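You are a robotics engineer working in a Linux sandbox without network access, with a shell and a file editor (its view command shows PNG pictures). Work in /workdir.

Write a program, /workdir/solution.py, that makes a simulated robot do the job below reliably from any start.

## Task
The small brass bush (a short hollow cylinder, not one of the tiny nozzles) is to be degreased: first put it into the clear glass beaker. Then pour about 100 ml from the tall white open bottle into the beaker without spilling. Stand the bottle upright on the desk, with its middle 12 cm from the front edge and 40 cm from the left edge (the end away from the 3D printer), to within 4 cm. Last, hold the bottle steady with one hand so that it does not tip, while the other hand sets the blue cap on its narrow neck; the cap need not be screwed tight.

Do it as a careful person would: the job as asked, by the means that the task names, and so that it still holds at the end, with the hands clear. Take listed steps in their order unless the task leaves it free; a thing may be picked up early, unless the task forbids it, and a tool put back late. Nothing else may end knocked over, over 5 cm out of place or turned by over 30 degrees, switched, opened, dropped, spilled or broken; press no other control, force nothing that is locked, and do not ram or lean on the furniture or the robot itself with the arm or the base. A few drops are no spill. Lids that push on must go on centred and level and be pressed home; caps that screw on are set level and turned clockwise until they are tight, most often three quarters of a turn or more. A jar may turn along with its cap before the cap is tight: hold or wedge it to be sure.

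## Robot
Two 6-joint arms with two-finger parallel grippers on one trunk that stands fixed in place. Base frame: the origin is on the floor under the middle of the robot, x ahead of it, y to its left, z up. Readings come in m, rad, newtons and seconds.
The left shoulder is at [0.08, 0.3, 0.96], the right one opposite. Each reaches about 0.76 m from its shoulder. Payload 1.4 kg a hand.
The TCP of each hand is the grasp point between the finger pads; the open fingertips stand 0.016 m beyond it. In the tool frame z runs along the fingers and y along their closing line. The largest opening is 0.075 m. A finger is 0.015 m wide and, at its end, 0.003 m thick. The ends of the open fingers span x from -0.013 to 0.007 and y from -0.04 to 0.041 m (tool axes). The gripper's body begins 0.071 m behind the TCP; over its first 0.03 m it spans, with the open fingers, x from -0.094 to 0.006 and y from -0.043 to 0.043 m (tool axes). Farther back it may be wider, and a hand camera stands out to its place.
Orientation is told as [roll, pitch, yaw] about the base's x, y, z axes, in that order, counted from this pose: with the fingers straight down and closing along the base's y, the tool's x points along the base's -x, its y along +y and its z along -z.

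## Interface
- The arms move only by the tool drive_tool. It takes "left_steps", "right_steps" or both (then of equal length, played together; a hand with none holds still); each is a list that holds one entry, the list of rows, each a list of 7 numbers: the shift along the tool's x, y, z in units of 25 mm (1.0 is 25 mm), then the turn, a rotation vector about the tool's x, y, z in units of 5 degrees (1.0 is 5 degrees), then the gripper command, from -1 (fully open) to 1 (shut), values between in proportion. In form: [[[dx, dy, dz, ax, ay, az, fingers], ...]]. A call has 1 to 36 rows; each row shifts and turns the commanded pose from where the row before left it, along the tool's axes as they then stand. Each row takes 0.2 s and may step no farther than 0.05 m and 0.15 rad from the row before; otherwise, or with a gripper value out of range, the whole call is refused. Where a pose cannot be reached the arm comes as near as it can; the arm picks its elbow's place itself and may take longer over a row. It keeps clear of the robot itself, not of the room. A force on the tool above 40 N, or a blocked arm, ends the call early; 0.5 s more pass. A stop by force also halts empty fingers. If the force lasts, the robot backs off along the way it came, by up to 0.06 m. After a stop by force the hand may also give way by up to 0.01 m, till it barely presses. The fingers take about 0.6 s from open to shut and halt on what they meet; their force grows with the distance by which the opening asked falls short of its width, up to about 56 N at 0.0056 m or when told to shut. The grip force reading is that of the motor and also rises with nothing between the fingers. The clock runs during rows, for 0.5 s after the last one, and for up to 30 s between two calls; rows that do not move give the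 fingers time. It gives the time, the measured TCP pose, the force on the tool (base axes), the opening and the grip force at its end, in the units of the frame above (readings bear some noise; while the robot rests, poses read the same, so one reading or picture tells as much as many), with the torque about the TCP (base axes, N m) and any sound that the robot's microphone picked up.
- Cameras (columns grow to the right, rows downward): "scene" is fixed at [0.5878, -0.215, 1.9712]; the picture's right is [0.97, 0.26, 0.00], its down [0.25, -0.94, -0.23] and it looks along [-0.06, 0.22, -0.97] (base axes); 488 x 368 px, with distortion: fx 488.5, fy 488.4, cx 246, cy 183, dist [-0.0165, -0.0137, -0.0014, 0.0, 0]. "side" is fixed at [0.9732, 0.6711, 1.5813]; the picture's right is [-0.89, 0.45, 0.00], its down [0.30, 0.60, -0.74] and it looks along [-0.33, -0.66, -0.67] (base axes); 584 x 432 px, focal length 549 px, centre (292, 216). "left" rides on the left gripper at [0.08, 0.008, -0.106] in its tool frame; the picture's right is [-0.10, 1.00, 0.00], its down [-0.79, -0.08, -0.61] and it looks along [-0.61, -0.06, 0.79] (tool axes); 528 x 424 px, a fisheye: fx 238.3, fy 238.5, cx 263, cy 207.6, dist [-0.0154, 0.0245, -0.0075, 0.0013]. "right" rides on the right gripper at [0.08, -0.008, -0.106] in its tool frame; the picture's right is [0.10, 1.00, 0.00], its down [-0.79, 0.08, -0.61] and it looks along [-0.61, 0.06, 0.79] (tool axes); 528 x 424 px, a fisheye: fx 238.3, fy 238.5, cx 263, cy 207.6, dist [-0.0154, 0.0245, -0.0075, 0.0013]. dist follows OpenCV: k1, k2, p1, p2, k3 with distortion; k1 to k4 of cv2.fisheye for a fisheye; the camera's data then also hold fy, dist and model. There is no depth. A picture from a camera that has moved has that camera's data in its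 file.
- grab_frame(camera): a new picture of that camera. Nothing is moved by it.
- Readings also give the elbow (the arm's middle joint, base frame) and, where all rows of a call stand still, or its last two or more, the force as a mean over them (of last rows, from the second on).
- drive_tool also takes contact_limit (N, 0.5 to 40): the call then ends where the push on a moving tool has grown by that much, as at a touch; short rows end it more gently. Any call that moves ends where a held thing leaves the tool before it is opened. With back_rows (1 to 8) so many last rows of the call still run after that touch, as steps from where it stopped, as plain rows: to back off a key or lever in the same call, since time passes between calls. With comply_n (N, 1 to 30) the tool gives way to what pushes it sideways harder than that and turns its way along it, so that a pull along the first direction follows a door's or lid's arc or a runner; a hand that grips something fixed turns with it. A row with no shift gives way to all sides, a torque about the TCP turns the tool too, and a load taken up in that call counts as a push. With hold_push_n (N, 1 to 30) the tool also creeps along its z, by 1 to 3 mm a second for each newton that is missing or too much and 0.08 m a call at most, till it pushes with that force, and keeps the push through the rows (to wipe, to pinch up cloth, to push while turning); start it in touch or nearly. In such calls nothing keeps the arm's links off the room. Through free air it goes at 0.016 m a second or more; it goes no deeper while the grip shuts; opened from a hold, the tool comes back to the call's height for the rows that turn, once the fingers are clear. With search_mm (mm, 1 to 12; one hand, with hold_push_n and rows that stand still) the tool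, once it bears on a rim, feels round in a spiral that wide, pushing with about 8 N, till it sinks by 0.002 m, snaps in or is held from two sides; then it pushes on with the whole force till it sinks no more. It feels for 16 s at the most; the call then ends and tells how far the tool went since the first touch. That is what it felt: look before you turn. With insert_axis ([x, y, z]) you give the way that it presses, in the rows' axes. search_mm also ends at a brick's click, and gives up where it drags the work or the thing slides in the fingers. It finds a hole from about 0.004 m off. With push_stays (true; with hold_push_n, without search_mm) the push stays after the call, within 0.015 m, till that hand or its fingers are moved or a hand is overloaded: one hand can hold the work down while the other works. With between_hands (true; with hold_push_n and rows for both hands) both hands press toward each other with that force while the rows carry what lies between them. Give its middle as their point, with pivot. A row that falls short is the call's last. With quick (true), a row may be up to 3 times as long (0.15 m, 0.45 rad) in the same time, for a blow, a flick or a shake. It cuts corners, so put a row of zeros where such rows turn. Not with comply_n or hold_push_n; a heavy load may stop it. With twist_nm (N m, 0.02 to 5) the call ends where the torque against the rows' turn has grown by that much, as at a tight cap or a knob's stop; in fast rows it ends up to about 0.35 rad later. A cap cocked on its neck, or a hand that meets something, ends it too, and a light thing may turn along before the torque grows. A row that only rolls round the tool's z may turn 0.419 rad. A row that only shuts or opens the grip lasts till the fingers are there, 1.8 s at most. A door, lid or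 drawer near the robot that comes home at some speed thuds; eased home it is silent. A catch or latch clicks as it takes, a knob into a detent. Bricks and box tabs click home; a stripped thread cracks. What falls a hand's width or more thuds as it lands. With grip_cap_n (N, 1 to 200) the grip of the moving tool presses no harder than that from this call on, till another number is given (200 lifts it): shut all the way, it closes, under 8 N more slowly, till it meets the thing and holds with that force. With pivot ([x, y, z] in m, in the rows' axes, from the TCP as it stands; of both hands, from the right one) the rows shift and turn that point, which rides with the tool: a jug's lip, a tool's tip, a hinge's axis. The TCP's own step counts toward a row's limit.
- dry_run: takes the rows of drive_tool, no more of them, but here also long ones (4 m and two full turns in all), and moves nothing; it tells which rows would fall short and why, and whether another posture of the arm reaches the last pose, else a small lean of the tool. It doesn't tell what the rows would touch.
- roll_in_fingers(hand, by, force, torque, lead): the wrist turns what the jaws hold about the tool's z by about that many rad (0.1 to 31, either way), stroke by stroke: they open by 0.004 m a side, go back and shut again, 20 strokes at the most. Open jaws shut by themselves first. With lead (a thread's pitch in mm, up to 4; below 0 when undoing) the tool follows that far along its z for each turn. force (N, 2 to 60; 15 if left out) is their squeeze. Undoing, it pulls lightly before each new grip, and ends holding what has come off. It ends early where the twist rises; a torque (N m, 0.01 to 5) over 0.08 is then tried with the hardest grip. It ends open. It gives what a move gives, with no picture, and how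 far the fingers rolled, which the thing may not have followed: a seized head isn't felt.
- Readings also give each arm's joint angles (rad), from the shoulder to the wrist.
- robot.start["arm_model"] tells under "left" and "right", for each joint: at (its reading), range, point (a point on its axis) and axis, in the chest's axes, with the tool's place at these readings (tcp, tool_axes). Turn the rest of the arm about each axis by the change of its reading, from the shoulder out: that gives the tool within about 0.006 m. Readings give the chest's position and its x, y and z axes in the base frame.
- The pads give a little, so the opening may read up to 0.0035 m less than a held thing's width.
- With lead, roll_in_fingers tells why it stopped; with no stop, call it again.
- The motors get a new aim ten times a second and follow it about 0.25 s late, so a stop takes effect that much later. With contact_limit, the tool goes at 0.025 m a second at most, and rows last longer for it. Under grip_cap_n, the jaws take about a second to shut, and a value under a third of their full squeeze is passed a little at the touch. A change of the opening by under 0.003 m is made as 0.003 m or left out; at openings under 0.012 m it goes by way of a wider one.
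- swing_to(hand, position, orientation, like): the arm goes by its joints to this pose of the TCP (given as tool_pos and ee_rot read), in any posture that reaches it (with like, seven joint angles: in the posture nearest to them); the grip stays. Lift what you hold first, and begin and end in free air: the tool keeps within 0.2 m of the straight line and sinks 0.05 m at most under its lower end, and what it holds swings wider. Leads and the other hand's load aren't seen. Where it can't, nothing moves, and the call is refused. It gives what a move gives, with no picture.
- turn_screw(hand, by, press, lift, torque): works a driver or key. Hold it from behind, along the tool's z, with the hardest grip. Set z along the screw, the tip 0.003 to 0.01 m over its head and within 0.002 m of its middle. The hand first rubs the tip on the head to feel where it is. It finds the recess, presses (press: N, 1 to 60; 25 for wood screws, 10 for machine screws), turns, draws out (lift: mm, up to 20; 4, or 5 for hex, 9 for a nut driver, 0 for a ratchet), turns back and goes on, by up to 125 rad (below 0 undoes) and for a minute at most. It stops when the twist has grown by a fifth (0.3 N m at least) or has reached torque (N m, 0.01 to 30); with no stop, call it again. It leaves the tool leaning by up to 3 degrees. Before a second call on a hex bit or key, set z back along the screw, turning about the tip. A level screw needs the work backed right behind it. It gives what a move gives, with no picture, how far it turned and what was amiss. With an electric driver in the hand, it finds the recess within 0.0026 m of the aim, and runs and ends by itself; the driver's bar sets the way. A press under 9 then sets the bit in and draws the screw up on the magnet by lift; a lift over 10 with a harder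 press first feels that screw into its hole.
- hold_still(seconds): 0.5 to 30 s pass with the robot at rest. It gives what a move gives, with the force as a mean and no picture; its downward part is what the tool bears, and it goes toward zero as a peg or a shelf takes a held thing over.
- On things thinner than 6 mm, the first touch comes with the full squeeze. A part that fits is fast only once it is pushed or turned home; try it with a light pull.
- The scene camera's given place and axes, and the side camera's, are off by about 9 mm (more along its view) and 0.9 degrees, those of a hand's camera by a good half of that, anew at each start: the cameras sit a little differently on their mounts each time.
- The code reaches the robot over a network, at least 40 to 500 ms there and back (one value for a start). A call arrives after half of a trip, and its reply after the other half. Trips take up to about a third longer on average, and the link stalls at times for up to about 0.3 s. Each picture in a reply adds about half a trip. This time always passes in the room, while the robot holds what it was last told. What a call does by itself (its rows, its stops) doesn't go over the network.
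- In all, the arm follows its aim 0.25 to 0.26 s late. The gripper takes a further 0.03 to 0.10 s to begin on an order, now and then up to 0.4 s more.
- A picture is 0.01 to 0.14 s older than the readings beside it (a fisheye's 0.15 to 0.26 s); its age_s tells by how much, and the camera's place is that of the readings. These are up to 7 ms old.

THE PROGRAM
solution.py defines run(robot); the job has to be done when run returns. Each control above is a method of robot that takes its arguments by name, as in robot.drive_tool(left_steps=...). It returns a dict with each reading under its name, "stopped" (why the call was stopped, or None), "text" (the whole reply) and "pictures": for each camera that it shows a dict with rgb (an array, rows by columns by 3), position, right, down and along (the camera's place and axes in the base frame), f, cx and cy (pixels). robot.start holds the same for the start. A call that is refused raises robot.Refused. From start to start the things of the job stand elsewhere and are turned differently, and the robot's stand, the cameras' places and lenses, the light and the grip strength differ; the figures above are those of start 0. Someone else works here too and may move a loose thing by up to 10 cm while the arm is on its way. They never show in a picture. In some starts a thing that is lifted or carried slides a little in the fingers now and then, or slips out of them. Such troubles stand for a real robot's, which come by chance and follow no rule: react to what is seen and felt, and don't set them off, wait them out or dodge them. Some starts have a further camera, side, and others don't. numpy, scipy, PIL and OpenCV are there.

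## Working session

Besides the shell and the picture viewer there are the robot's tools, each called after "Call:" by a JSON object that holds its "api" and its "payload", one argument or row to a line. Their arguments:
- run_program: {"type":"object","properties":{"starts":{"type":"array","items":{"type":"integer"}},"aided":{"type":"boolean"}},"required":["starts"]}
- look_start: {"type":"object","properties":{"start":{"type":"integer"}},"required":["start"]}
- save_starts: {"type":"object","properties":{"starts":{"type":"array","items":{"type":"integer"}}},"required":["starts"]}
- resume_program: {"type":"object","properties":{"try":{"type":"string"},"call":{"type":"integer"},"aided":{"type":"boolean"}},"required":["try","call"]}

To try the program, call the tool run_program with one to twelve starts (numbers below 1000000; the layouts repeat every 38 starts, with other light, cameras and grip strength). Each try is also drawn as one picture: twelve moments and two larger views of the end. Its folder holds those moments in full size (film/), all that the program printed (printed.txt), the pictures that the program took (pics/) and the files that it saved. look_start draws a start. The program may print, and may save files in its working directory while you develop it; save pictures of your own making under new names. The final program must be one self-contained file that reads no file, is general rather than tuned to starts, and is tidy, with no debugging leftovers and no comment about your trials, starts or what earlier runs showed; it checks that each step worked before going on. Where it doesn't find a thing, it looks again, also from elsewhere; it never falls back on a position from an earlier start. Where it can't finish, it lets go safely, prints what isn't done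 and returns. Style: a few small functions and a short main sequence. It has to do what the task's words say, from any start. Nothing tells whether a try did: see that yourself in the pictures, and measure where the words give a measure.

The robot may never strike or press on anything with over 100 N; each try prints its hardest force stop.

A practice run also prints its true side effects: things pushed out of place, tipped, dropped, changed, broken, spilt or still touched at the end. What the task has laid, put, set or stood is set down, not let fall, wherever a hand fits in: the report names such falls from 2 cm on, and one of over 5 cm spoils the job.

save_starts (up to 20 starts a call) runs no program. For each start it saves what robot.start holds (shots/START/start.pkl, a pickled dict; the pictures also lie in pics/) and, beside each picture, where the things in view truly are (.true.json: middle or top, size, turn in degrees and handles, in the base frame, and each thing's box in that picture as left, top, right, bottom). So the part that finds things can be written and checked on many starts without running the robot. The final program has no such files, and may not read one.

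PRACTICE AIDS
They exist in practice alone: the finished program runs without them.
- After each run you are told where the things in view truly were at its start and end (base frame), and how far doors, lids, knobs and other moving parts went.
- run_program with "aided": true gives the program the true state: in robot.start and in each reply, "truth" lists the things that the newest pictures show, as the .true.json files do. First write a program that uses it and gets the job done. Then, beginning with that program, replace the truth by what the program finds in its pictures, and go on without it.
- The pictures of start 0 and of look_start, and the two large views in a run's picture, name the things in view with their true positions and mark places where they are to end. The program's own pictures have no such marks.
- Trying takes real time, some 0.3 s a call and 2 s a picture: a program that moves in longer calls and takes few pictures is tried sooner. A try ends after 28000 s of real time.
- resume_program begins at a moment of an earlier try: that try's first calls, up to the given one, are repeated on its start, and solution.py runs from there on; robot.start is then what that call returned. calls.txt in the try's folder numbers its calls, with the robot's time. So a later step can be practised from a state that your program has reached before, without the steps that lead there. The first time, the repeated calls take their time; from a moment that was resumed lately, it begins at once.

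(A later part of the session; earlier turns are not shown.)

View /workdir/v/a.png

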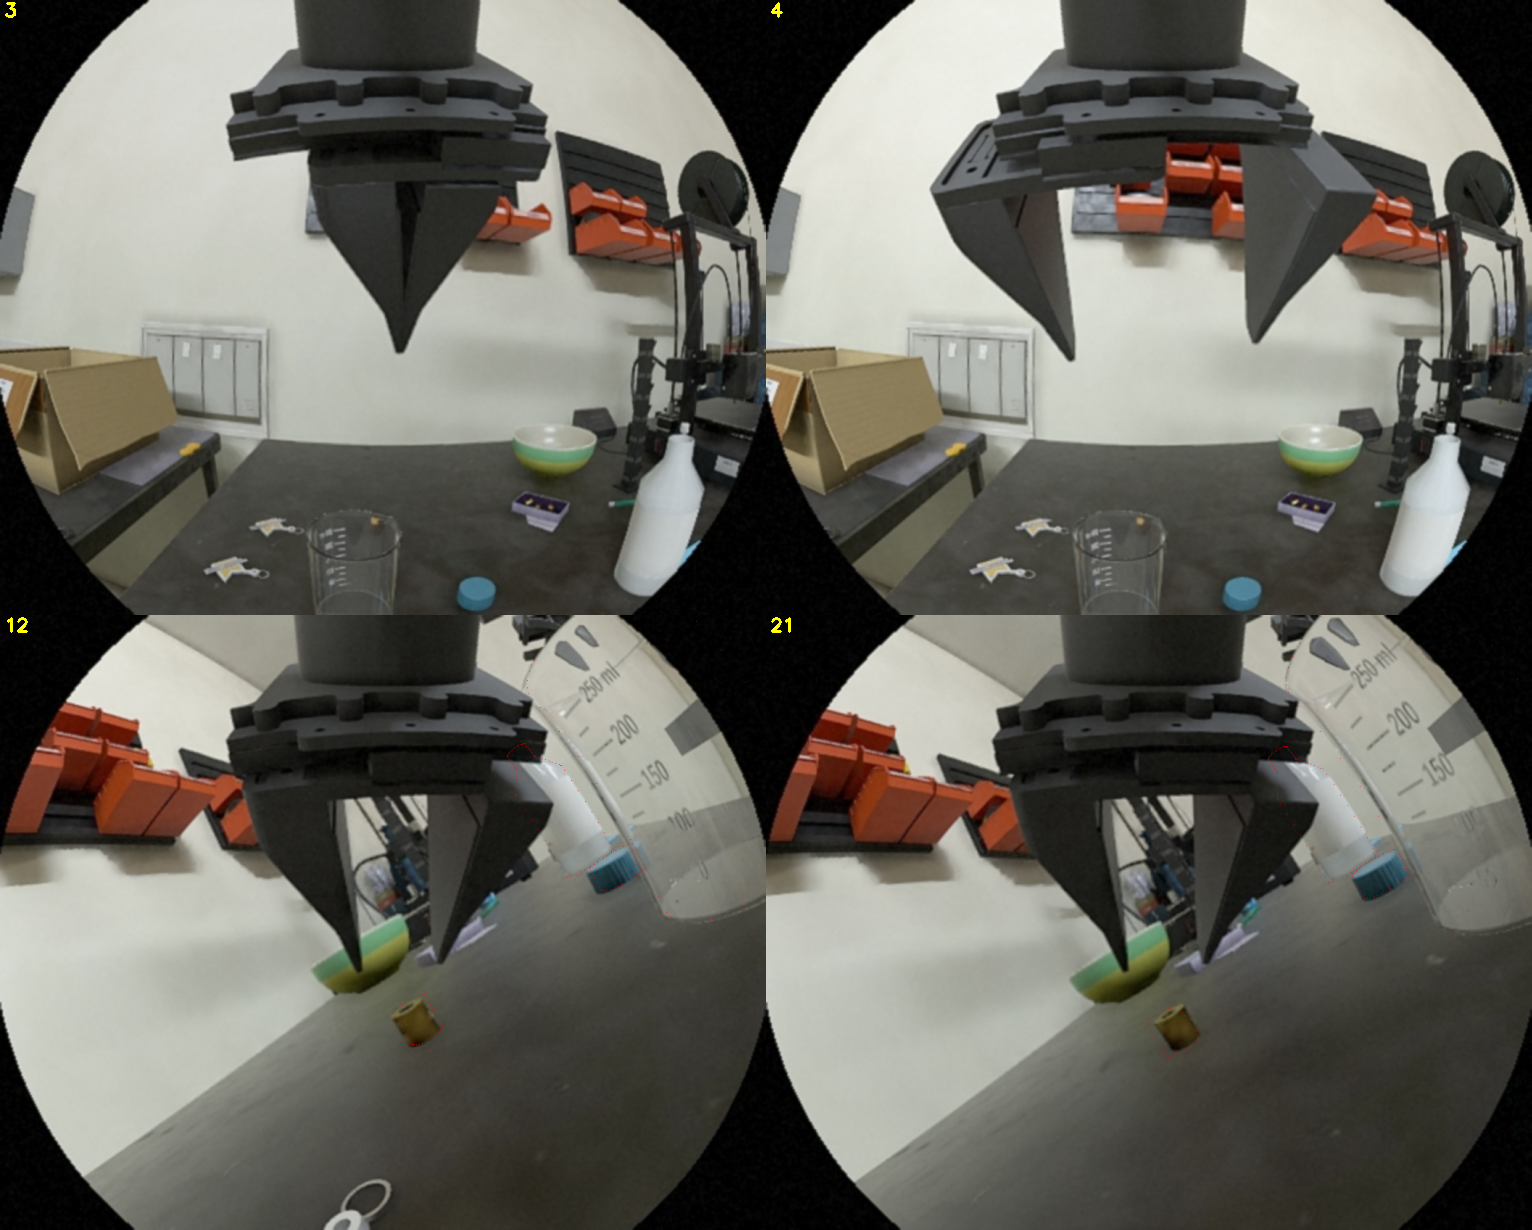

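```bash
cd /workdir; wc -l dev/src/*; ls; ls tries 2>/dev/null | tail -20
```

```text
  119 dev/src/10_geom.py
  330 dev/src/20_see.py
  166 dev/src/25_arm.py
  151 dev/src/28_plan.py
  245 dev/src/30_scene.py
  132 dev/src/40_steps.py
  243 dev/src/50_bottle.py
  132 dev/src/60_cap.py
   46 dev/src/70_main.py
 1564 total
__pycache__
dev
pics
runs
shots
solution.py
start0
v
```

```bash
cd /workdir; cat dev/src/40_steps*; cat dev/src/25_arm*
```

```text
# ---------------------------------------------------------------- picking up

PAD = np.array([-0.003, 0.0, 0.009])       # where the fingertips bear on a small thing


def pinches(arm, thing, spot, opening, tilts, rolls):
    """What speaks against each way to just above a fingertip grasp of a small thing; and the ways, from its foot."""
    yaw, tilt, roll, back, short = grid(radians(np.arange(-80, 81, 10)), radians(tilts), radians(rolls),
                                        (0, 0.03, 0.055), (0, 0.004))
    edge = shift(FINGERTIP[0] * X)
    grasps = (turn(Z, yaw + arm.azimuth(spot)) @ shift(np.outer(short, -X)) @ pointing(0, tilt) @ shift(-PAD)
              @ edge @ turn(Z, roll) @ inv(edge))
    shut, wide = (carry(grasps, FINGERTIP + np.outer([half, -half - 0.003], Y))[..., 2].min(-1)
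                  for half in (thing.radius - 0.0015, opening / 2 + 0.0015))
    floor = np.minimum(wide, place(grasps @ arm.mount)[:, 2] - CAMERA_RADIUS)
    overlap = thing.height - 2 * thing.radius * np.tan(np.arcsin(abs(grasps[:, 2, 1]))) - 0.3 * (shut - wide) - (wide - floor)
    away = 0.055 * Z + back[:, None] * unit(arm.base - spot)
    ways = shift(away[:, None] * [[1], [0.35], [0]] + (0.003 - floor)[:, None, None] * Z) @ grasps[:, None]
    faults = (np.exp(1 - overlap / 0.003) + 0.2 * roll ** 2 + 100 * short + 0.01 * (abs(yaw) + abs(tilt - 0.5)) + 0.2 * back
              + 0.5 * risk(arm.room(shift(spot) @ ways[:, 1])))
    keep = faults < 2
    return faults[keep], ways[keep]


def close_in(scene, arm, thing, way):
    """Takes the hand along a way that is given from the thing's foot, by sight. Gives that foot."""
    scene.travel(arm, shift(scene.spots[thing]) @ way[0])
    scene.watch(arm, thing)
    foot = scene.spots[thing]
    arm.settle(shift(foot) @ way[0])
    for pose in way[1:]:
        foot = scene.glance(arm, thing, foot)
        if foot is None or not arm.glide(shift(foot) @ pose, 0.015):
            arm.glide(shift(scene.spots[thing]) @ way[0])
            raise Setback(f'the {thing.name} is not reached')
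        arm.settle(shift(foot) @ pose, 0.0015, 4)
        DBG('  at', (1e3 * (place(arm.pose) - place(shift(foot) @ pose))).round(1))
    return foot


def pick_up(scene, thing, plan, force):
    """Grasps and lifts the thing as plan(scene) says, unless it is held already. Gives the arm that holds it."""
    if scene.holder(thing):
        return scene.holder(thing)
    arm, opening, way = plan(scene)
    arm.open(opening)
    foot = close_in(scene, arm, thing, way)
    if thing is not BOTTLE:
        arm.land(shift(foot) @ way[-1])
    DBG('  landed', (1e3 * (place(arm.pose) - place(shift(foot) @ way[-1]))).round(1))
    arm.squeeze(force)
    arm.load, arm.hold = thing, inv(arm.pose) @ shift(foot)
    DBG('  grasped', arm.opening)
    with suppress(Setback):
        if arm.holds:
            arm.glide(shift(0.04 * Z) @ arm.pose if thing is BOTTLE else shift(foot) @ way[0])
            del scene.spots[thing]
            return arm
    arm.open(opening)
    arm.glide(shift(foot) @ way[0])
    raise Setback(f'the {thing.name} does not stay in the fingers')


# ---------------------------------------------------------------- the bush

def plan_bush(scene):
    """The arm, the opening and the way to grasp the bush. A rolled hand reaches farther."""
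    spot, options = scene.spots[BUSH], []
    for arm in scene.free_arms():
        later = min(plan_drop(scene, arm)[0], 3)
        for opening, tilts, rolls in ((0.04, (0, 15, 30, 40, 45, 48, 50, 52, 54, 56, 58), (0,)),
                                      (0.03, np.arange(52, 72, 2), (-40, -30, -20, 20, 30, 40))):
            faults, ways = pinches(arm, BUSH, spot, opening, tilts, rolls)
            faults += risk(scene.space(arm, [BUSH]).margins(shift(spot) @ ways, Hand(opening)))
            options.append(best_of(faults + later, ways) + (arm, opening))
            if (faults < 0.2).any():
                break
    fault, way, arm, opening = choose(options, 'the bush is out of reach')
    DBG('  plan_bush', round(fault, 2), arm.name, opening, 'yaw,tilt,roll', np.degrees(Rotation.from_matrix(way[-1][:3, :3]).as_euler('ZYZ') * [1, -1, 1] + [0, np.pi, 0]).round(), 'z', place(way[-1])[2].round(4), 'elbow', np.degrees(arm.joints_for(shift(spot) @ way)[:, 2]).round())
    return arm, opening, way


def plan_drop(scene, arm):
    """What speaks against the way that takes the bush deepest into the beaker; and that way, from the beaker's foot."""
    spot = scene.spots[BEAKER]
    held = PAD if arm.load is None else place(arm.hold @ shift(Z * BUSH.height / 2))
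    yaw, tilt, ahead = grid(radians(np.arange(-60, 61, 15)), radians(np.arange(0, 95, 5)), np.arange(-0.016, 0.017, 0.004))
    steep = np.minimum(tilt, radians(40))           # from a flat hand the beaker would be seen before the light wall
    poses, lookouts = (turn(Z, yaw + arm.azimuth(spot)) @ shift(np.outer(ahead - 0.36 * (np.sin(tilt) - np.sin(t)), X))
                       @ pointing(0, t) @ shift(-held) for t in (tilt, steep))
    fingers = hand_points(0.026, 0.005)
    points = carry(poses, fingers[fingers[:, 2] > -0.035])
    depth = np.where(norm(points[..., :2], axis=-1) > BEAKER.radius - 0.006, points[..., 2], 1).min(-1) - 0.003
    ways = shift(BEAKER.height * Z) @ np.stack([shift(0.04 * Z) @ lookouts, shift(0.03 * Z) @ poses,
                                                shift(np.outer(-depth, Z)) @ poses], 1)
    faults = (risk(scene.space(arm, [BEAKER]).margins(shift(spot) @ ways, Hand(0.026))) + risk(0.02 - abs(ahead)) / 2
              - 20 * depth + 0.01 * abs(yaw))
    i = faults.argmin(); DBG('  plan_drop', faults[i].round(2), np.degrees([yaw[i], tilt[i]]), ahead[i].round(3), 'depth', depth[i].round(3))
    return best_of(faults, ways)


def bush_inside(view, foot):
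    """Whether a patch of brass shows on the floor of the beaker."""
    x, y = grid(*[np.linspace(-1, 1, 60) * BEAKER.radius] * 2)
    pixels = view.project(foot + np.c_[x, y, np.full(len(x), 0.012)][np.hypot(x, y) < BEAKER.radius - 0.004])
    shade = sample(view.logs, pixels) @ BUSH.tint
    brass = (shade > np.median(shade) + BUSH.contrast / 2) * sample(view.free, pixels)
    DBG('  bush_inside', brass.mean().round(3))
    return brass.mean() > 0.02


def drop_bush(scene):
    if BUSH in scene.spots and norm(scene.spots[BUSH] - scene.spots[BEAKER]) < BEAKER.radius:
        del scene.spots[BUSH]
    else:
        arm = pick_up(scene, BUSH, plan_bush, 20)
        fault, way = plan_drop(scene, arm)
        if fault == np.inf:
            set_down(scene, arm, scene.corner + DESK_MIDDLE, 0.12)
            raise Setback('the beaker is out of reach of the hand that holds the bush')
        foot = close_in(scene, arm, BEAKER, way[:2])
        lookout, above, inside = shift(foot) @ way
        arm.glide(inside, 0.015)
        DBG('  inside', (1e3 * place(arm.pose - inside)).round(1))
        arm.open(0.026)
        arm.glide(above, 0.015)
        arm.glide(lookout)
        if not bush_inside(arm.look(), foot):
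            raise Setback('the bush is not seen in the beaker')
    scene.loose.remove(BUSH)


# ---------------------------------------------------------------- arms

FULL_OPENING = 0.075
PLAY = radians([0.23, 0.62, 0.3, 0.3, 0.33, 0.27])      # by how much each soft joint trails its command
SAG = radians([0, 0.65, 0.55, 1.3, 0, 0])               # how far the bottle's weight draws each joint down


@dataclass
class Hand:
    """How wide a hand is open, what it holds, that thing's pose in the tool's frame, and how finely to model it."""
    opening: float = FULL_OPENING
    load: Thing = None
    hold: np.ndarray = None
    spacing: float = 0.032


class Arm:
    """One arm. Joint angles are as read; poses are true ones, by the calibration so far."""

    def __init__(self, robot, name):
        self.robot, self.name = robot, name
        self.side = 1 if name == 'left' else -1
        self.base = np.array([0.06, 0.3 * self.side, 0.96])
        self.errors, self.tips = np.zeros(len(USUAL_ERRORS)), []
        self.note(robot.start)
        self.mount = inv(skeleton(self.base, self.joints)[1]) @ camera_pose(robot.start['pictures'][name])
        self.home, self.aim, self.grip = self.joints, self.joints, -1.0
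        self.load, self.hold = None, None       # the held thing and its pose in the tool's frame

    def note(self, reply):
        bearing = Rotation.from_euler('xyz', reply[f'{self.name}_ee_rot']).as_rotvec()
        self.joints = solve_joints(self.base, shift(reply[f'{self.name}_tool_pos']) @ turn(bearing) @ turn(Y, np.pi))
        self.opening, self.time = reply[f'{self.name}_grip_width'], reply['time']

    @property
    def pose(self):
        return arm_model(self.base, self.joints, self.errors)[1]

    @property
    def hand(self):
        return Hand(self.opening, self.load, self.hold)

    @property
    def holds(self):
        """Whether the fingers are still as far apart as the load is wide."""
        return self.load is not None and self.opening > 1.6 * self.load.radius - 0.003

    def azimuth(self, spot):
        return np.arctan2(spot[1] - self.base[1], spot[0] - self.base[0])

    def joints_for(self, poses):
        joints = solve_joints(self.base + self.errors[15:], poses)
        return joints - joint_errors(joints, self.errors)

    def room(self, poses):
        """About how far each pose is within reach."""
        joints = self.joints_for(poses)
        spare = 0.002 + (np.cos(LEAST_BEND / 2) - np.cos((joints[..., 2] - ELBOW_KINK).clip(0) / 2)) / 2
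        return np.minimum(spare, 0.1 * np.delete(np.minimum(joints - JOINT_LOW, JOINT_HIGH - joints), 2, -1).min(-1))

    def paced(self, way, speed):
        """One set of joint angles for each row along a way, which starts and ends gently."""
        way = np.concatenate([np.linspace(a, b, 8) for a, b in zip(way, way[1:])])
        tools, steps = skeleton(self.base, way)[1], abs(np.diff(way, axis=0))
        moves = inv(tools[:-1]) @ tools[1:]
        effort = np.max([steps.max(1) / 0.1, steps[:, 2] / (0.15 * np.maximum(way[1:, 2] - ELBOW_KINK, 0.2)),
                         norm(place(moves), axis=1) / 0.035, norm(rotation_vector(moves), axis=1) / 0.12], 0)
        effort = np.r_[0, np.cumsum(effort / speed + 1e-9)]
        index = np.arange(int(effort[-1]) + 1)
        if len(index) > 2:
            index = np.arange(len(index) + 2)
        pace = np.minimum(np.minimum(index + 1, len(index) - index), 3)
        return np.stack([np.interp(np.cumsum(pace) / pace.sum() * effort[-1], effort, q) for q in way.T], -1)

    def drive(self, aims, **options):
        """Commands these joint angles, one set a row. Tells whether all rows ran."""
        for first in range(0, len(aims), 36):
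            tools = skeleton(self.base, np.vstack([self.aim, aims[first:first + 36]]))[1]
            moves = inv(tools[:-1]) @ tools[1:]
            rows = np.c_[place(moves) / 0.025, rotation_vector(moves) / radians(5), np.full(len(moves), self.grip)]
            reply = self.robot.drive_tool(**{f'{self.name}_steps': [rows.tolist()]}, **options)
            self.note(reply)
            halted = reply['stopped'] or norm(place(tools[-1] - skeleton(self.base, self.joints)[1])) > 0.045
            self.aim = self.joints if halted else aims[first:first + 36][-1]
            if self.load is not None and not self.holds:
                lost, self.load = self.load, None
                raise Setback(f'the {lost.name} does not stay in the fingers')
            if halted:
                return False
        return True

    def command(self, aims, speed):
        aims = solve_joints(self.base, skeleton(self.base, aims)[1], LEAST_BEND)
        return self.drive(self.paced(np.vstack([self.aim, aims]), speed))

    def follow(self, way, speed=1.0):
        """Goes through these joint angles. The command leads each joint by as much as it trails."""
        way, sag = np.vstack([self.joints, way]), SAG * (self.load is BOTTLE)
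        leads = [(self.aim + sag - self.joints).clip(-PLAY - 0.02, PLAY + 0.02)]
        for step in np.diff(way, axis=0):
            usual = PLAY * np.clip(step / 0.005, -1, 1)
            afresh = abs(step) > np.where((usual - leads[-1]) * step > 0, 0.001, 0.02)
            leads.append(np.where(afresh, usual, leads[-1]))
        return self.command(way - sag + [leads[1], *leads[1:]], speed)

    def press(self, pose, depth):
        """Edges toward the pose's place in plan and pushes deeper by depth. Gives how far the hand has sunk."""
        height = place(self.pose)[2]
        self.command(self.aim - self.joints + self.joints_for(shift(Z * (height - depth - place(pose)[2])) @ pose), 0.1)
        return height - place(self.pose)[2]

    def reach(self, poses, speed):
        """Goes through these poses, and on to the last if it is stopped on the way."""
        way = self.joints_for(poses).reshape(-1, 6)
        for _ in range(3):
            if self.follow(way, speed):
                return
            way = way[min(abs(way - self.joints).max(1).argmin() + 1, len(way) - 1):]
        raise Trouble(f'the {self.name} arm is blocked')

    def settle(self, pose, within=0.002, tries=5):
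        """Corrects the command until the hand is at the pose."""
        for _ in range(tries):
            if norm(place(self.pose - pose)) < within and norm(rotation_vector(inv(pose) @ self.pose)) < 10 * within:
                break
            self.follow(self.joints_for(pose))

    def glide(self, pose, stride=1.0, speed=0.5):
        """Goes straight to the pose, aiming anew after each stride. Tells whether nothing stopped it."""
        return all(self.follow(self.joints_for(line(self.pose, goal)), speed) for goal in line(self.pose, pose, stride))

    def land(self, pose):
        """Sinks from a pose just above the desk until the hand, or its load, rests on it lightly."""
        self.follow(self.joints_for(shift(-0.005 * Z) @ pose), 0.1)
        DBG('  land', (1e3 * place(self.pose - pose)).round(1), 'elbow', np.degrees(self.joints[2]).round())
        for _ in range(3):
            sunk = self.press(pose, 0.004)
            DBG('  land', (1e3 * place(self.pose - pose)).round(1))
            if sunk < 0.002:
                break

    def rise(self):
        """Goes straight up out of the things on the desk, as far as the arm reaches."""
        poses = shift(np.outer(np.arange(0.02, DESK_HEIGHT + 0.23 - place(self.pose)[2], 0.02), Z)) @ self.pose
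        poses = poses[np.cumprod(self.room(poses) > 0).astype(bool)]
        if len(poses):
            self.follow(self.joints_for(poses), 0.7)

    def rest(self, rows=1, **options):
        return self.drive(np.tile(self.aim, (rows, 1)), **options)

    def open(self, width=FULL_OPENING):
        self.grip = max(1 - 2 * width / FULL_OPENING, -1.0)
        self.load = None
        self.rest(2)

    def squeeze(self, force):
        self.grip = 1.0
        self.rest(5, grip_cap_n=force)

    def look(self, rows=1):
        if rows:
            self.rest(rows)
        return View(self, self.robot.grab_frame(camera=self.name)['pictures'][self.name], self.opening)
```

```bash
cd /workdir; cat dev/src/10_geom*; cat dev/src/30_scene*
```

```text
"""Degrease the brass bush: bush into the beaker, pour 100 ml, stand the bottle, set its cap on.

The hand cameras do all the finding. The same pictures calibrate the arms, whose readings are
some degrees off: the room's straight edges give a camera's bearing, the things give its place.
Poses are 4 x 4 matrices in the base frame; most helpers also take stacks of them.
"""
from contextlib import suppress
from copy import copy
from dataclasses import dataclass
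from functools import lru_cache

import cv2
import numpy as np
from numpy import radians
from numpy.linalg import inv, norm
from scipy.optimize import least_squares
from scipy.spatial import cKDTree
from scipy.spatial.transform import Rotation

X, Y, Z = np.eye(3)
DESK_HEIGHT = 0.75
DESK_DEPTH = 0.60


class Trouble(Exception):
    """A step cannot be finished."""


class Setback(Trouble):
    """A step has gone wrong in a way that another try may mend."""


# ---------------------------------------------------------------- poses

def shift(offset):
    offset = np.asarray(offset, float)
    pose = np.tile(np.eye(4), offset.shape[:-1] + (1, 1))
    pose[..., :3, 3] = offset
    return pose


def turn(axis, angle=1.0):
    vector = np.asarray(axis, float) * np.asarray(angle, float)[..., None]
    pose = shift(0 * vector)
    pose[..., :3, :3] = Rotation.from_rotvec(vector.reshape(-1, 3)).as_matrix().reshape(vector.shape + (3,))
    return pose


def place(pose):
    return pose[..., :3, 3]


def rotation_vector(pose):
    return Rotation.from_matrix(pose[..., :3, :3].reshape(-1, 3, 3)).as_rotvec().reshape(place(pose).shape)


def carry(pose, points):
    return points @ pose[..., :3, :3].swapaxes(-1, -2) + place(pose)[..., None, :]


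def unit(vectors):
    return vectors / (norm(vectors, axis=-1, keepdims=True) + 1e-12)


def pointing(yaw, tilt):
    """The hand's bearing with a level closing line and the fingers tilted forward from straight down."""
    return turn(Z, yaw) @ turn(Y, np.pi - np.asarray(tilt))


def line(start, end, step=0.02):
    """Poses along the straight way from start (left out) to end."""
    way, twist = place(end) - place(start), rotation_vector(inv(start) @ end)
    count = int(max(norm(way), 0.25 * norm(twist)) / step) + 1
    share = np.arange(1, count + 1) / count
    return shift(share[:, None] * way) @ start @ turn(twist, share)


def grid(*axes):
    """All combinations of the given values, as one flat array for each axis."""
    return [a.ravel() for a in np.meshgrid(*axes, indexing='ij')]


# ---------------------------------------------------------------- kinematics

LINKS = np.array([0.264, 0.2522, 0.0739])
ELBOW_KINK = 0.2402
LEAST_BEND = 0.3            # a straighter elbow does not come to rest
WRIST_TO_TCP = np.array([0.044, 0.0, 0.1666])
JOINT_LOW = np.array([-1.9, -1.5, ELBOW_KINK + LEAST_BEND, -1.5, -1.5, -2.0])
JOINT_HIGH = np.array([1.9, 2.0, 3.0, 1.5, 1.5, 2.0])


def skeleton(base, joints):
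    """Shoulder, elbow, forearm's end and wrist, and the tool's pose."""
    azimuth, pitches = joints[..., 0], np.cumsum(joints[..., 1:4], -1)
    slopes = pitches - [0, ELBOW_KINK, 0]
    outward = np.stack([np.cos(azimuth), np.sin(azimuth), 0 * azimuth], -1)[..., None, :]
    links = (LINKS * np.sin(slopes))[..., None] * outward + (LINKS * np.cos(slopes))[..., None] * Z
    bones = base + np.cumsum(np.concatenate([0.02 * outward, links], -2), -2)
    tool = (shift(bones[..., 3, :]) @ turn(Z, azimuth) @ turn(Y, pitches[..., 2])
            @ turn(X, joints[..., 4]) @ turn(Z, joints[..., 5]) @ shift(WRIST_TO_TCP))
    return bones, tool


def solve_joints(base, tool, least_bend=0.0):
    """Joint angles for a tool pose, or for the nearest one where it is too far."""
    wrist = place(tool @ shift(-WRIST_TO_TCP)) - base
    azimuth = np.arctan2(wrist[..., 1], wrist[..., 0])
    m = turn(Z, -azimuth) @ tool
    pitch = np.arctan2(m[..., 0, 2], m[..., 2, 2]) % (2 * np.pi)
    out = np.hypot(wrist[..., 0], wrist[..., 1]) - 0.02 - LINKS[2] * np.sin(pitch)
    up = wrist[..., 2] - LINKS[2] * np.cos(pitch)
    a, b = LINKS[:2]
    bend = np.arccos(np.clip((out ** 2 + up ** 2 - a * a - b * b) / (2 * a * b), -1, np.cos(least_bend)))
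    shoulder = np.arctan2(out, up) - np.arctan2(b * np.sin(bend), a + b * np.cos(bend))
    elbow = bend + ELBOW_KINK
    return np.stack([azimuth, shoulder, elbow, pitch - shoulder - elbow,
                     -np.arcsin(np.clip(m[..., 1, 2], -1, 1)), np.arctan2(m[..., 1, 0], m[..., 1, 1])], -1)



# ---------------------------------------------------------------- the desk

WORK_AREA = np.array([[0.15, -0.36], [0.9, 0.36]])
DESK_MIDDLE = np.array([0.17, -0.3, 0.0])           # from the desk's front left corner


def on_desk(point):
    return np.array([point[0], point[1], DESK_HEIGHT])


def edge_contrast(views, axis, level, span, outward):
    """How clearly, in the best view, the dark desk ends along each line at which coordinate axis has a level."""
    points = np.zeros((len(level), 40, 3)) + DESK_HEIGHT * Z
    points[..., axis], points[..., 1 - axis] = level[:, None], np.linspace(*span, 40)
    best = 0
    for view in views:
        inner, outer = (view.project(points + side * outward * np.eye(3)[axis]) for side in (-0.006, 0.006))
        above = (level - place(view.camera)[axis]) * outward > 0
        weight = sample(view.free, inner) * sample(view.free, outer) * above[:, None]
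        shade = view.logs.mean(-1)
        best = np.maximum(best, weight * np.clip(2 * (sample(shade, outer) - sample(shade, inner)), 0, 1))
    return best


def find_corner(views):
    """The desk's front left corner; or None."""
    fronts = np.arange(0.05, 0.6, 0.002)
    depthwise = (edge_contrast(views, 0, fronts, (-0.15, 0.2), -1).mean(-1)
                 + edge_contrast(views, 0, fronts + DESK_DEPTH, (-0.05, 0.2), 1).mean(-1))
    front = fronts[depthwise > 0.9 * depthwise.max()].mean()
    lefts = np.arange(0.1, 0.55, 0.002)
    unbroken = np.quantile(edge_contrast(views, 1, lefts, (front + 0.05, front + DESK_DEPTH - 0.05), 1), 0.3, axis=-1) > 0.4
    if depthwise.max() < 0.6 or not unbroken.any():
        return None
    return np.array([front, lefts[unbroken & (lefts < lefts[unbroken][0] + 0.02)].mean(), DESK_HEIGHT])


class Scene:
    """Where the things stand, and the views that tell so."""

    def __init__(self, arms):
        self.arms, self.views, self.sightings = arms, [], []
        self.spots, self.corner = {}, None
        self.loose = [BOTTLE, CAP, BUSH, BEAKER]        # the things that are either on the desk or in a hand

    def refit(self, scales=(1,)):
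        calibrate(self.arms, self.views, self.sightings, scales)

    def sight(self, view, thing, spot, slack=0.004):
        """Enters the thing's outline in this view as evidence, if it shows well at that spot."""
        pose, (seen,), share = measure([view], thing, shift(spot), slack)
        if share > 0.4:
            self.sightings.append((view, spot, seen))
        return place(pose) if share > 0.4 else None

    def first_fit(self):
        """Calibrates from scratch by the two things that a single picture shows for sure."""
        self.sightings = []
        self.refit((8, 4, 2, 1))
        for thing in (CAP, BOTTLE):
            finds = []
            for view in self.views:
                foot, score = search([view], thing, *WORK_AREA, width=3.5)
                pose, (seen,), share = measure([view], thing, shift(foot), 0.02, spans=(8, 5, 3, 2))
                if score > 0.5 and share > 0.5:
                    finds.append((view, place(pose), seen))
            if finds:
                spot = on_desk(np.median([foot for _, foot, _ in finds], axis=0))
                self.sightings += [(view, spot, seen) for view, foot, seen in finds if norm(foot - spot) < 0.07]
        self.refit((4, 2, 1))

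    def study(self):
        """Finds the desk and the things in all views so far. Tells whether none is missing."""
        self.first_fit()
        self.corner = find_corner(self.views)
        if self.corner is None:
            return False
        self.spots, self.sightings = {}, []
        for thing in self.loose:
            spot, score = search(self.views, thing, *self.desk_area(), taken=self.taken(thing))
            DBG(thing.name, round(score, 2), end=' ')
            if score > 0.35:
                self.spots[thing] = spot
                for view in self.views:
                    self.sight(view, thing, spot)
        self.refit()
        return len(self.spots) == len(self.loose)

    def desk_area(self):
        return self.corner[:2] + [0, -0.66], self.corner[:2] + [DESK_DEPTH, 0]

    def taken(self, but):
        """Where the other things leave no room for this one. The bush has room in the beaker."""
        return [(spot, thing.radius) for thing, spot in self.spots.items()
                if thing is not but and {but, thing} != {BUSH, BEAKER}]

    def space(self, arm, skip=(), more=(), other=None):
        """What the arm must keep clear of. other may give the other arm's joints and hand as they will be."""
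        if self.corner is None:
            blocks = [box((0.15, -1, 0), (1, 1, 0.9))]
        else:
            blocks = [*FURNISHINGS + np.r_[self.corner, np.zeros(4)]]
        for thing, spot in self.spots.items():
            if thing not in skip:
                blocks += [post(*spot[:2], radius, height, spot[2]) for radius, height in thing.profile[1::2]]
        partner = self.partner(arm)
        return Space(arm, [TRUNK, *blocks, *more], arm_balls(partner, *other or (partner.joints, partner.hand)))

    def partner(self, arm):
        return self.arms[1 - self.arms.index(arm)]

    def holder(self, thing):
        return next((arm for arm in self.arms if arm.load is thing), None)

    def free_arms(self):
        return [arm for arm in self.arms if arm.load is None]

    def travel(self, arm, pose, speed=1.0):
        """Takes the hand to the pose by a clear way."""
        for _ in range(3):
            route = self.space(arm).route(pose, arm.hand)
            if route is None:
                break
            if all(arm.follow(joints, speed) for joints in route if abs(joints - arm.joints).max() > 0.03):
                return arm.settle(pose, 0.004, 3)
        raise Setback(f'the {arm.name} arm finds no clear way')

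    def park(self, arm):
        arm.rise()
        self.travel(arm, posture(arm, *PARKED))

    def find(self, view, thing, foot, lead=None):
        """The thing's foot near the given one, and its trace; or None.

        With lead, a place farther off is taken instead if its match is better by that much.
        """
        if thing is BEAKER and BOTTLE in self.spots:
            view = view.without(self.spots[BOTTLE] + thing_points(BOTTLE))
        eye = on_desk(place(view.camera))
        width = np.clip(0.9 / norm(foot - place(view.camera)), 2, 6)
        near, score = search([view], thing, foot[:2] - 0.012, foot[:2] + 0.012, width)
        if lead and score + lead < 1 and sample(view.free, view.project(foot + thing_points(thing))).mean() > 0.3:
            other, rival = search([view], thing, foot[:2] - 0.13, foot[:2] + 0.13, width, [*self.taken(thing), (eye, 0.04)])
            if rival > score + 0.1: DBG('    find', thing.name, round(score, 2), round(rival, 2), (other - foot).round(3))
            if rival > max(score + lead, 0.55):
                near, score = other, rival
        pose, (seen,), share = measure([view], thing, shift(near), 0.005, spans=(8, 5, 3, 2))
        self.last = round(score, 2), round(share, 2); DBG(end='')
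        if score > (0.35 if norm(place(pose) - foot) < 0.015 else 0.55) and share > (0.25 if score > 0.85 else 0.42):
            return place(pose), seen
        return None

    def watch(self, arm, target):
        """Takes a picture and learns from it. Makes sure that the target is where it was."""
        view, expected = arm.look(), self.spots[target].copy()
        for thing, spot in list(self.spots.items()):
            found = self.find(view, thing, spot, 0.2 if thing is target else 0.45)
            if thing is target: DBG('    watch', thing.name, *self.last, found and (1e3 * (found[0] - spot)).round(1))
            if found:
                if norm(found[0] - spot) > 0.02:
                    DBG('  MOVED', thing.name, (found[0] - spot).round(3))
                    self.spots[thing] = on_desk(found[0])
                self.sightings.append((view, self.spots[thing], found[1]))
            elif thing is target:
                del self.spots[thing]
        self.views.append(view)
        self.refit()
        if target not in self.spots or norm(self.spots[target] - expected) > 0.015:
            raise Setback(f'the {target.name} is not where it was')

    def glance(self, arm, thing, foot):
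        """The foot of a thing close by, as seen from where the hand is now; None if it is not there."""
        view = arm.look()
        found = self.find(view, thing, foot)
        DBG('    glance', thing.name, *self.last, found and (1e3 * (found[0] - foot)).round(1), 'elbow', np.degrees(arm.joints[2]).round())
        if not found:
            return None
        change, sight = found[0] - foot, unit(foot - place(view.camera))
        change -= 0.7 * (change @ sight) * sight        # a picture tells the bearing better than the range
        return foot + change if norm(change) < 0.012 else None

    def seek(self, thing):
        """Looks all over the desk for a thing that is not where it was."""
        for lookouts in LOOKOUTS:
            for arm in self.arms:
                if arm.load is BOTTLE:
                    continue
                if arm.load is None:
                    arm.open()
                views = []
                for lookout in lookouts:
                    with suppress(Setback):
                        self.travel(arm, posture(arm, *lookout))
                        views.append(arm.look())
                self.park(arm)
                spot, score = search(views, thing, *self.desk_area(), taken=self.taken(thing)) if views else (None, 0)
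                DBG('  seek', thing.name, arm.name, score, spot)
                if score > 0.5:
                    self.spots[thing] = spot
                    return
        raise Trouble(f'the {thing.name} is not found')


# ---------------------------------------------------------------- survey

# Poses of the left hand, mirrored for the right one: x, y, z, and yaw and tilt in degrees.
PARKED = (0.27, 0.33, 1.03, 0, 12)
LOOKOUTS = (((0.28, 0.17, 1.0, -18, 10), (0.42, 0.02, 1.0, -12, 20), (0.52, 0.12, 1.0, -62, 30)),
            ((0.4, 0.2, 1.0, -35, 20), (0.54, 0.1, 0.99, -5, 38), (0.42, -0.03, 0.98, -35, 30)))


def posture(arm, x, y, z, yaw, tilt):
    return shift([x, y * arm.side, z]) @ pointing(radians(yaw) * arm.side, radians(tilt))


def sight_fingertips(scene, arm):
    """Holds the fingers up against the wall, open and shut, to learn how the camera sits."""
    for across in (0.08, 0.02, 0.14):
        arm.follow(arm.joints_for(posture(arm, 0.48, across * arm.side, 0.99, -5, 50)))
        for width in (0, FULL_OPENING):
            arm.open(width)
            view = arm.look()
            arm.tips += fingertips(view)
        scene.views.append(view)
        if len(arm.tips) >= 3:
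            break


def survey(scene):
    """Looks over the desk with both hands, from more places if need be, until all things are found."""
    for arm in scene.arms:
        arm.glide(posture(arm, *PARKED), speed=1.0)
    for lookouts in LOOKOUTS:
        for arm in scene.arms:
            for lookout in lookouts:
                arm.follow(arm.joints_for(posture(arm, *lookout)))
                scene.views.append(arm.look())
            if not arm.tips:
                sight_fingertips(scene, arm)
            arm.follow(arm.joints_for(posture(arm, *PARKED)))
        if scene.study():
            return
    raise Trouble('not all things are found')
```

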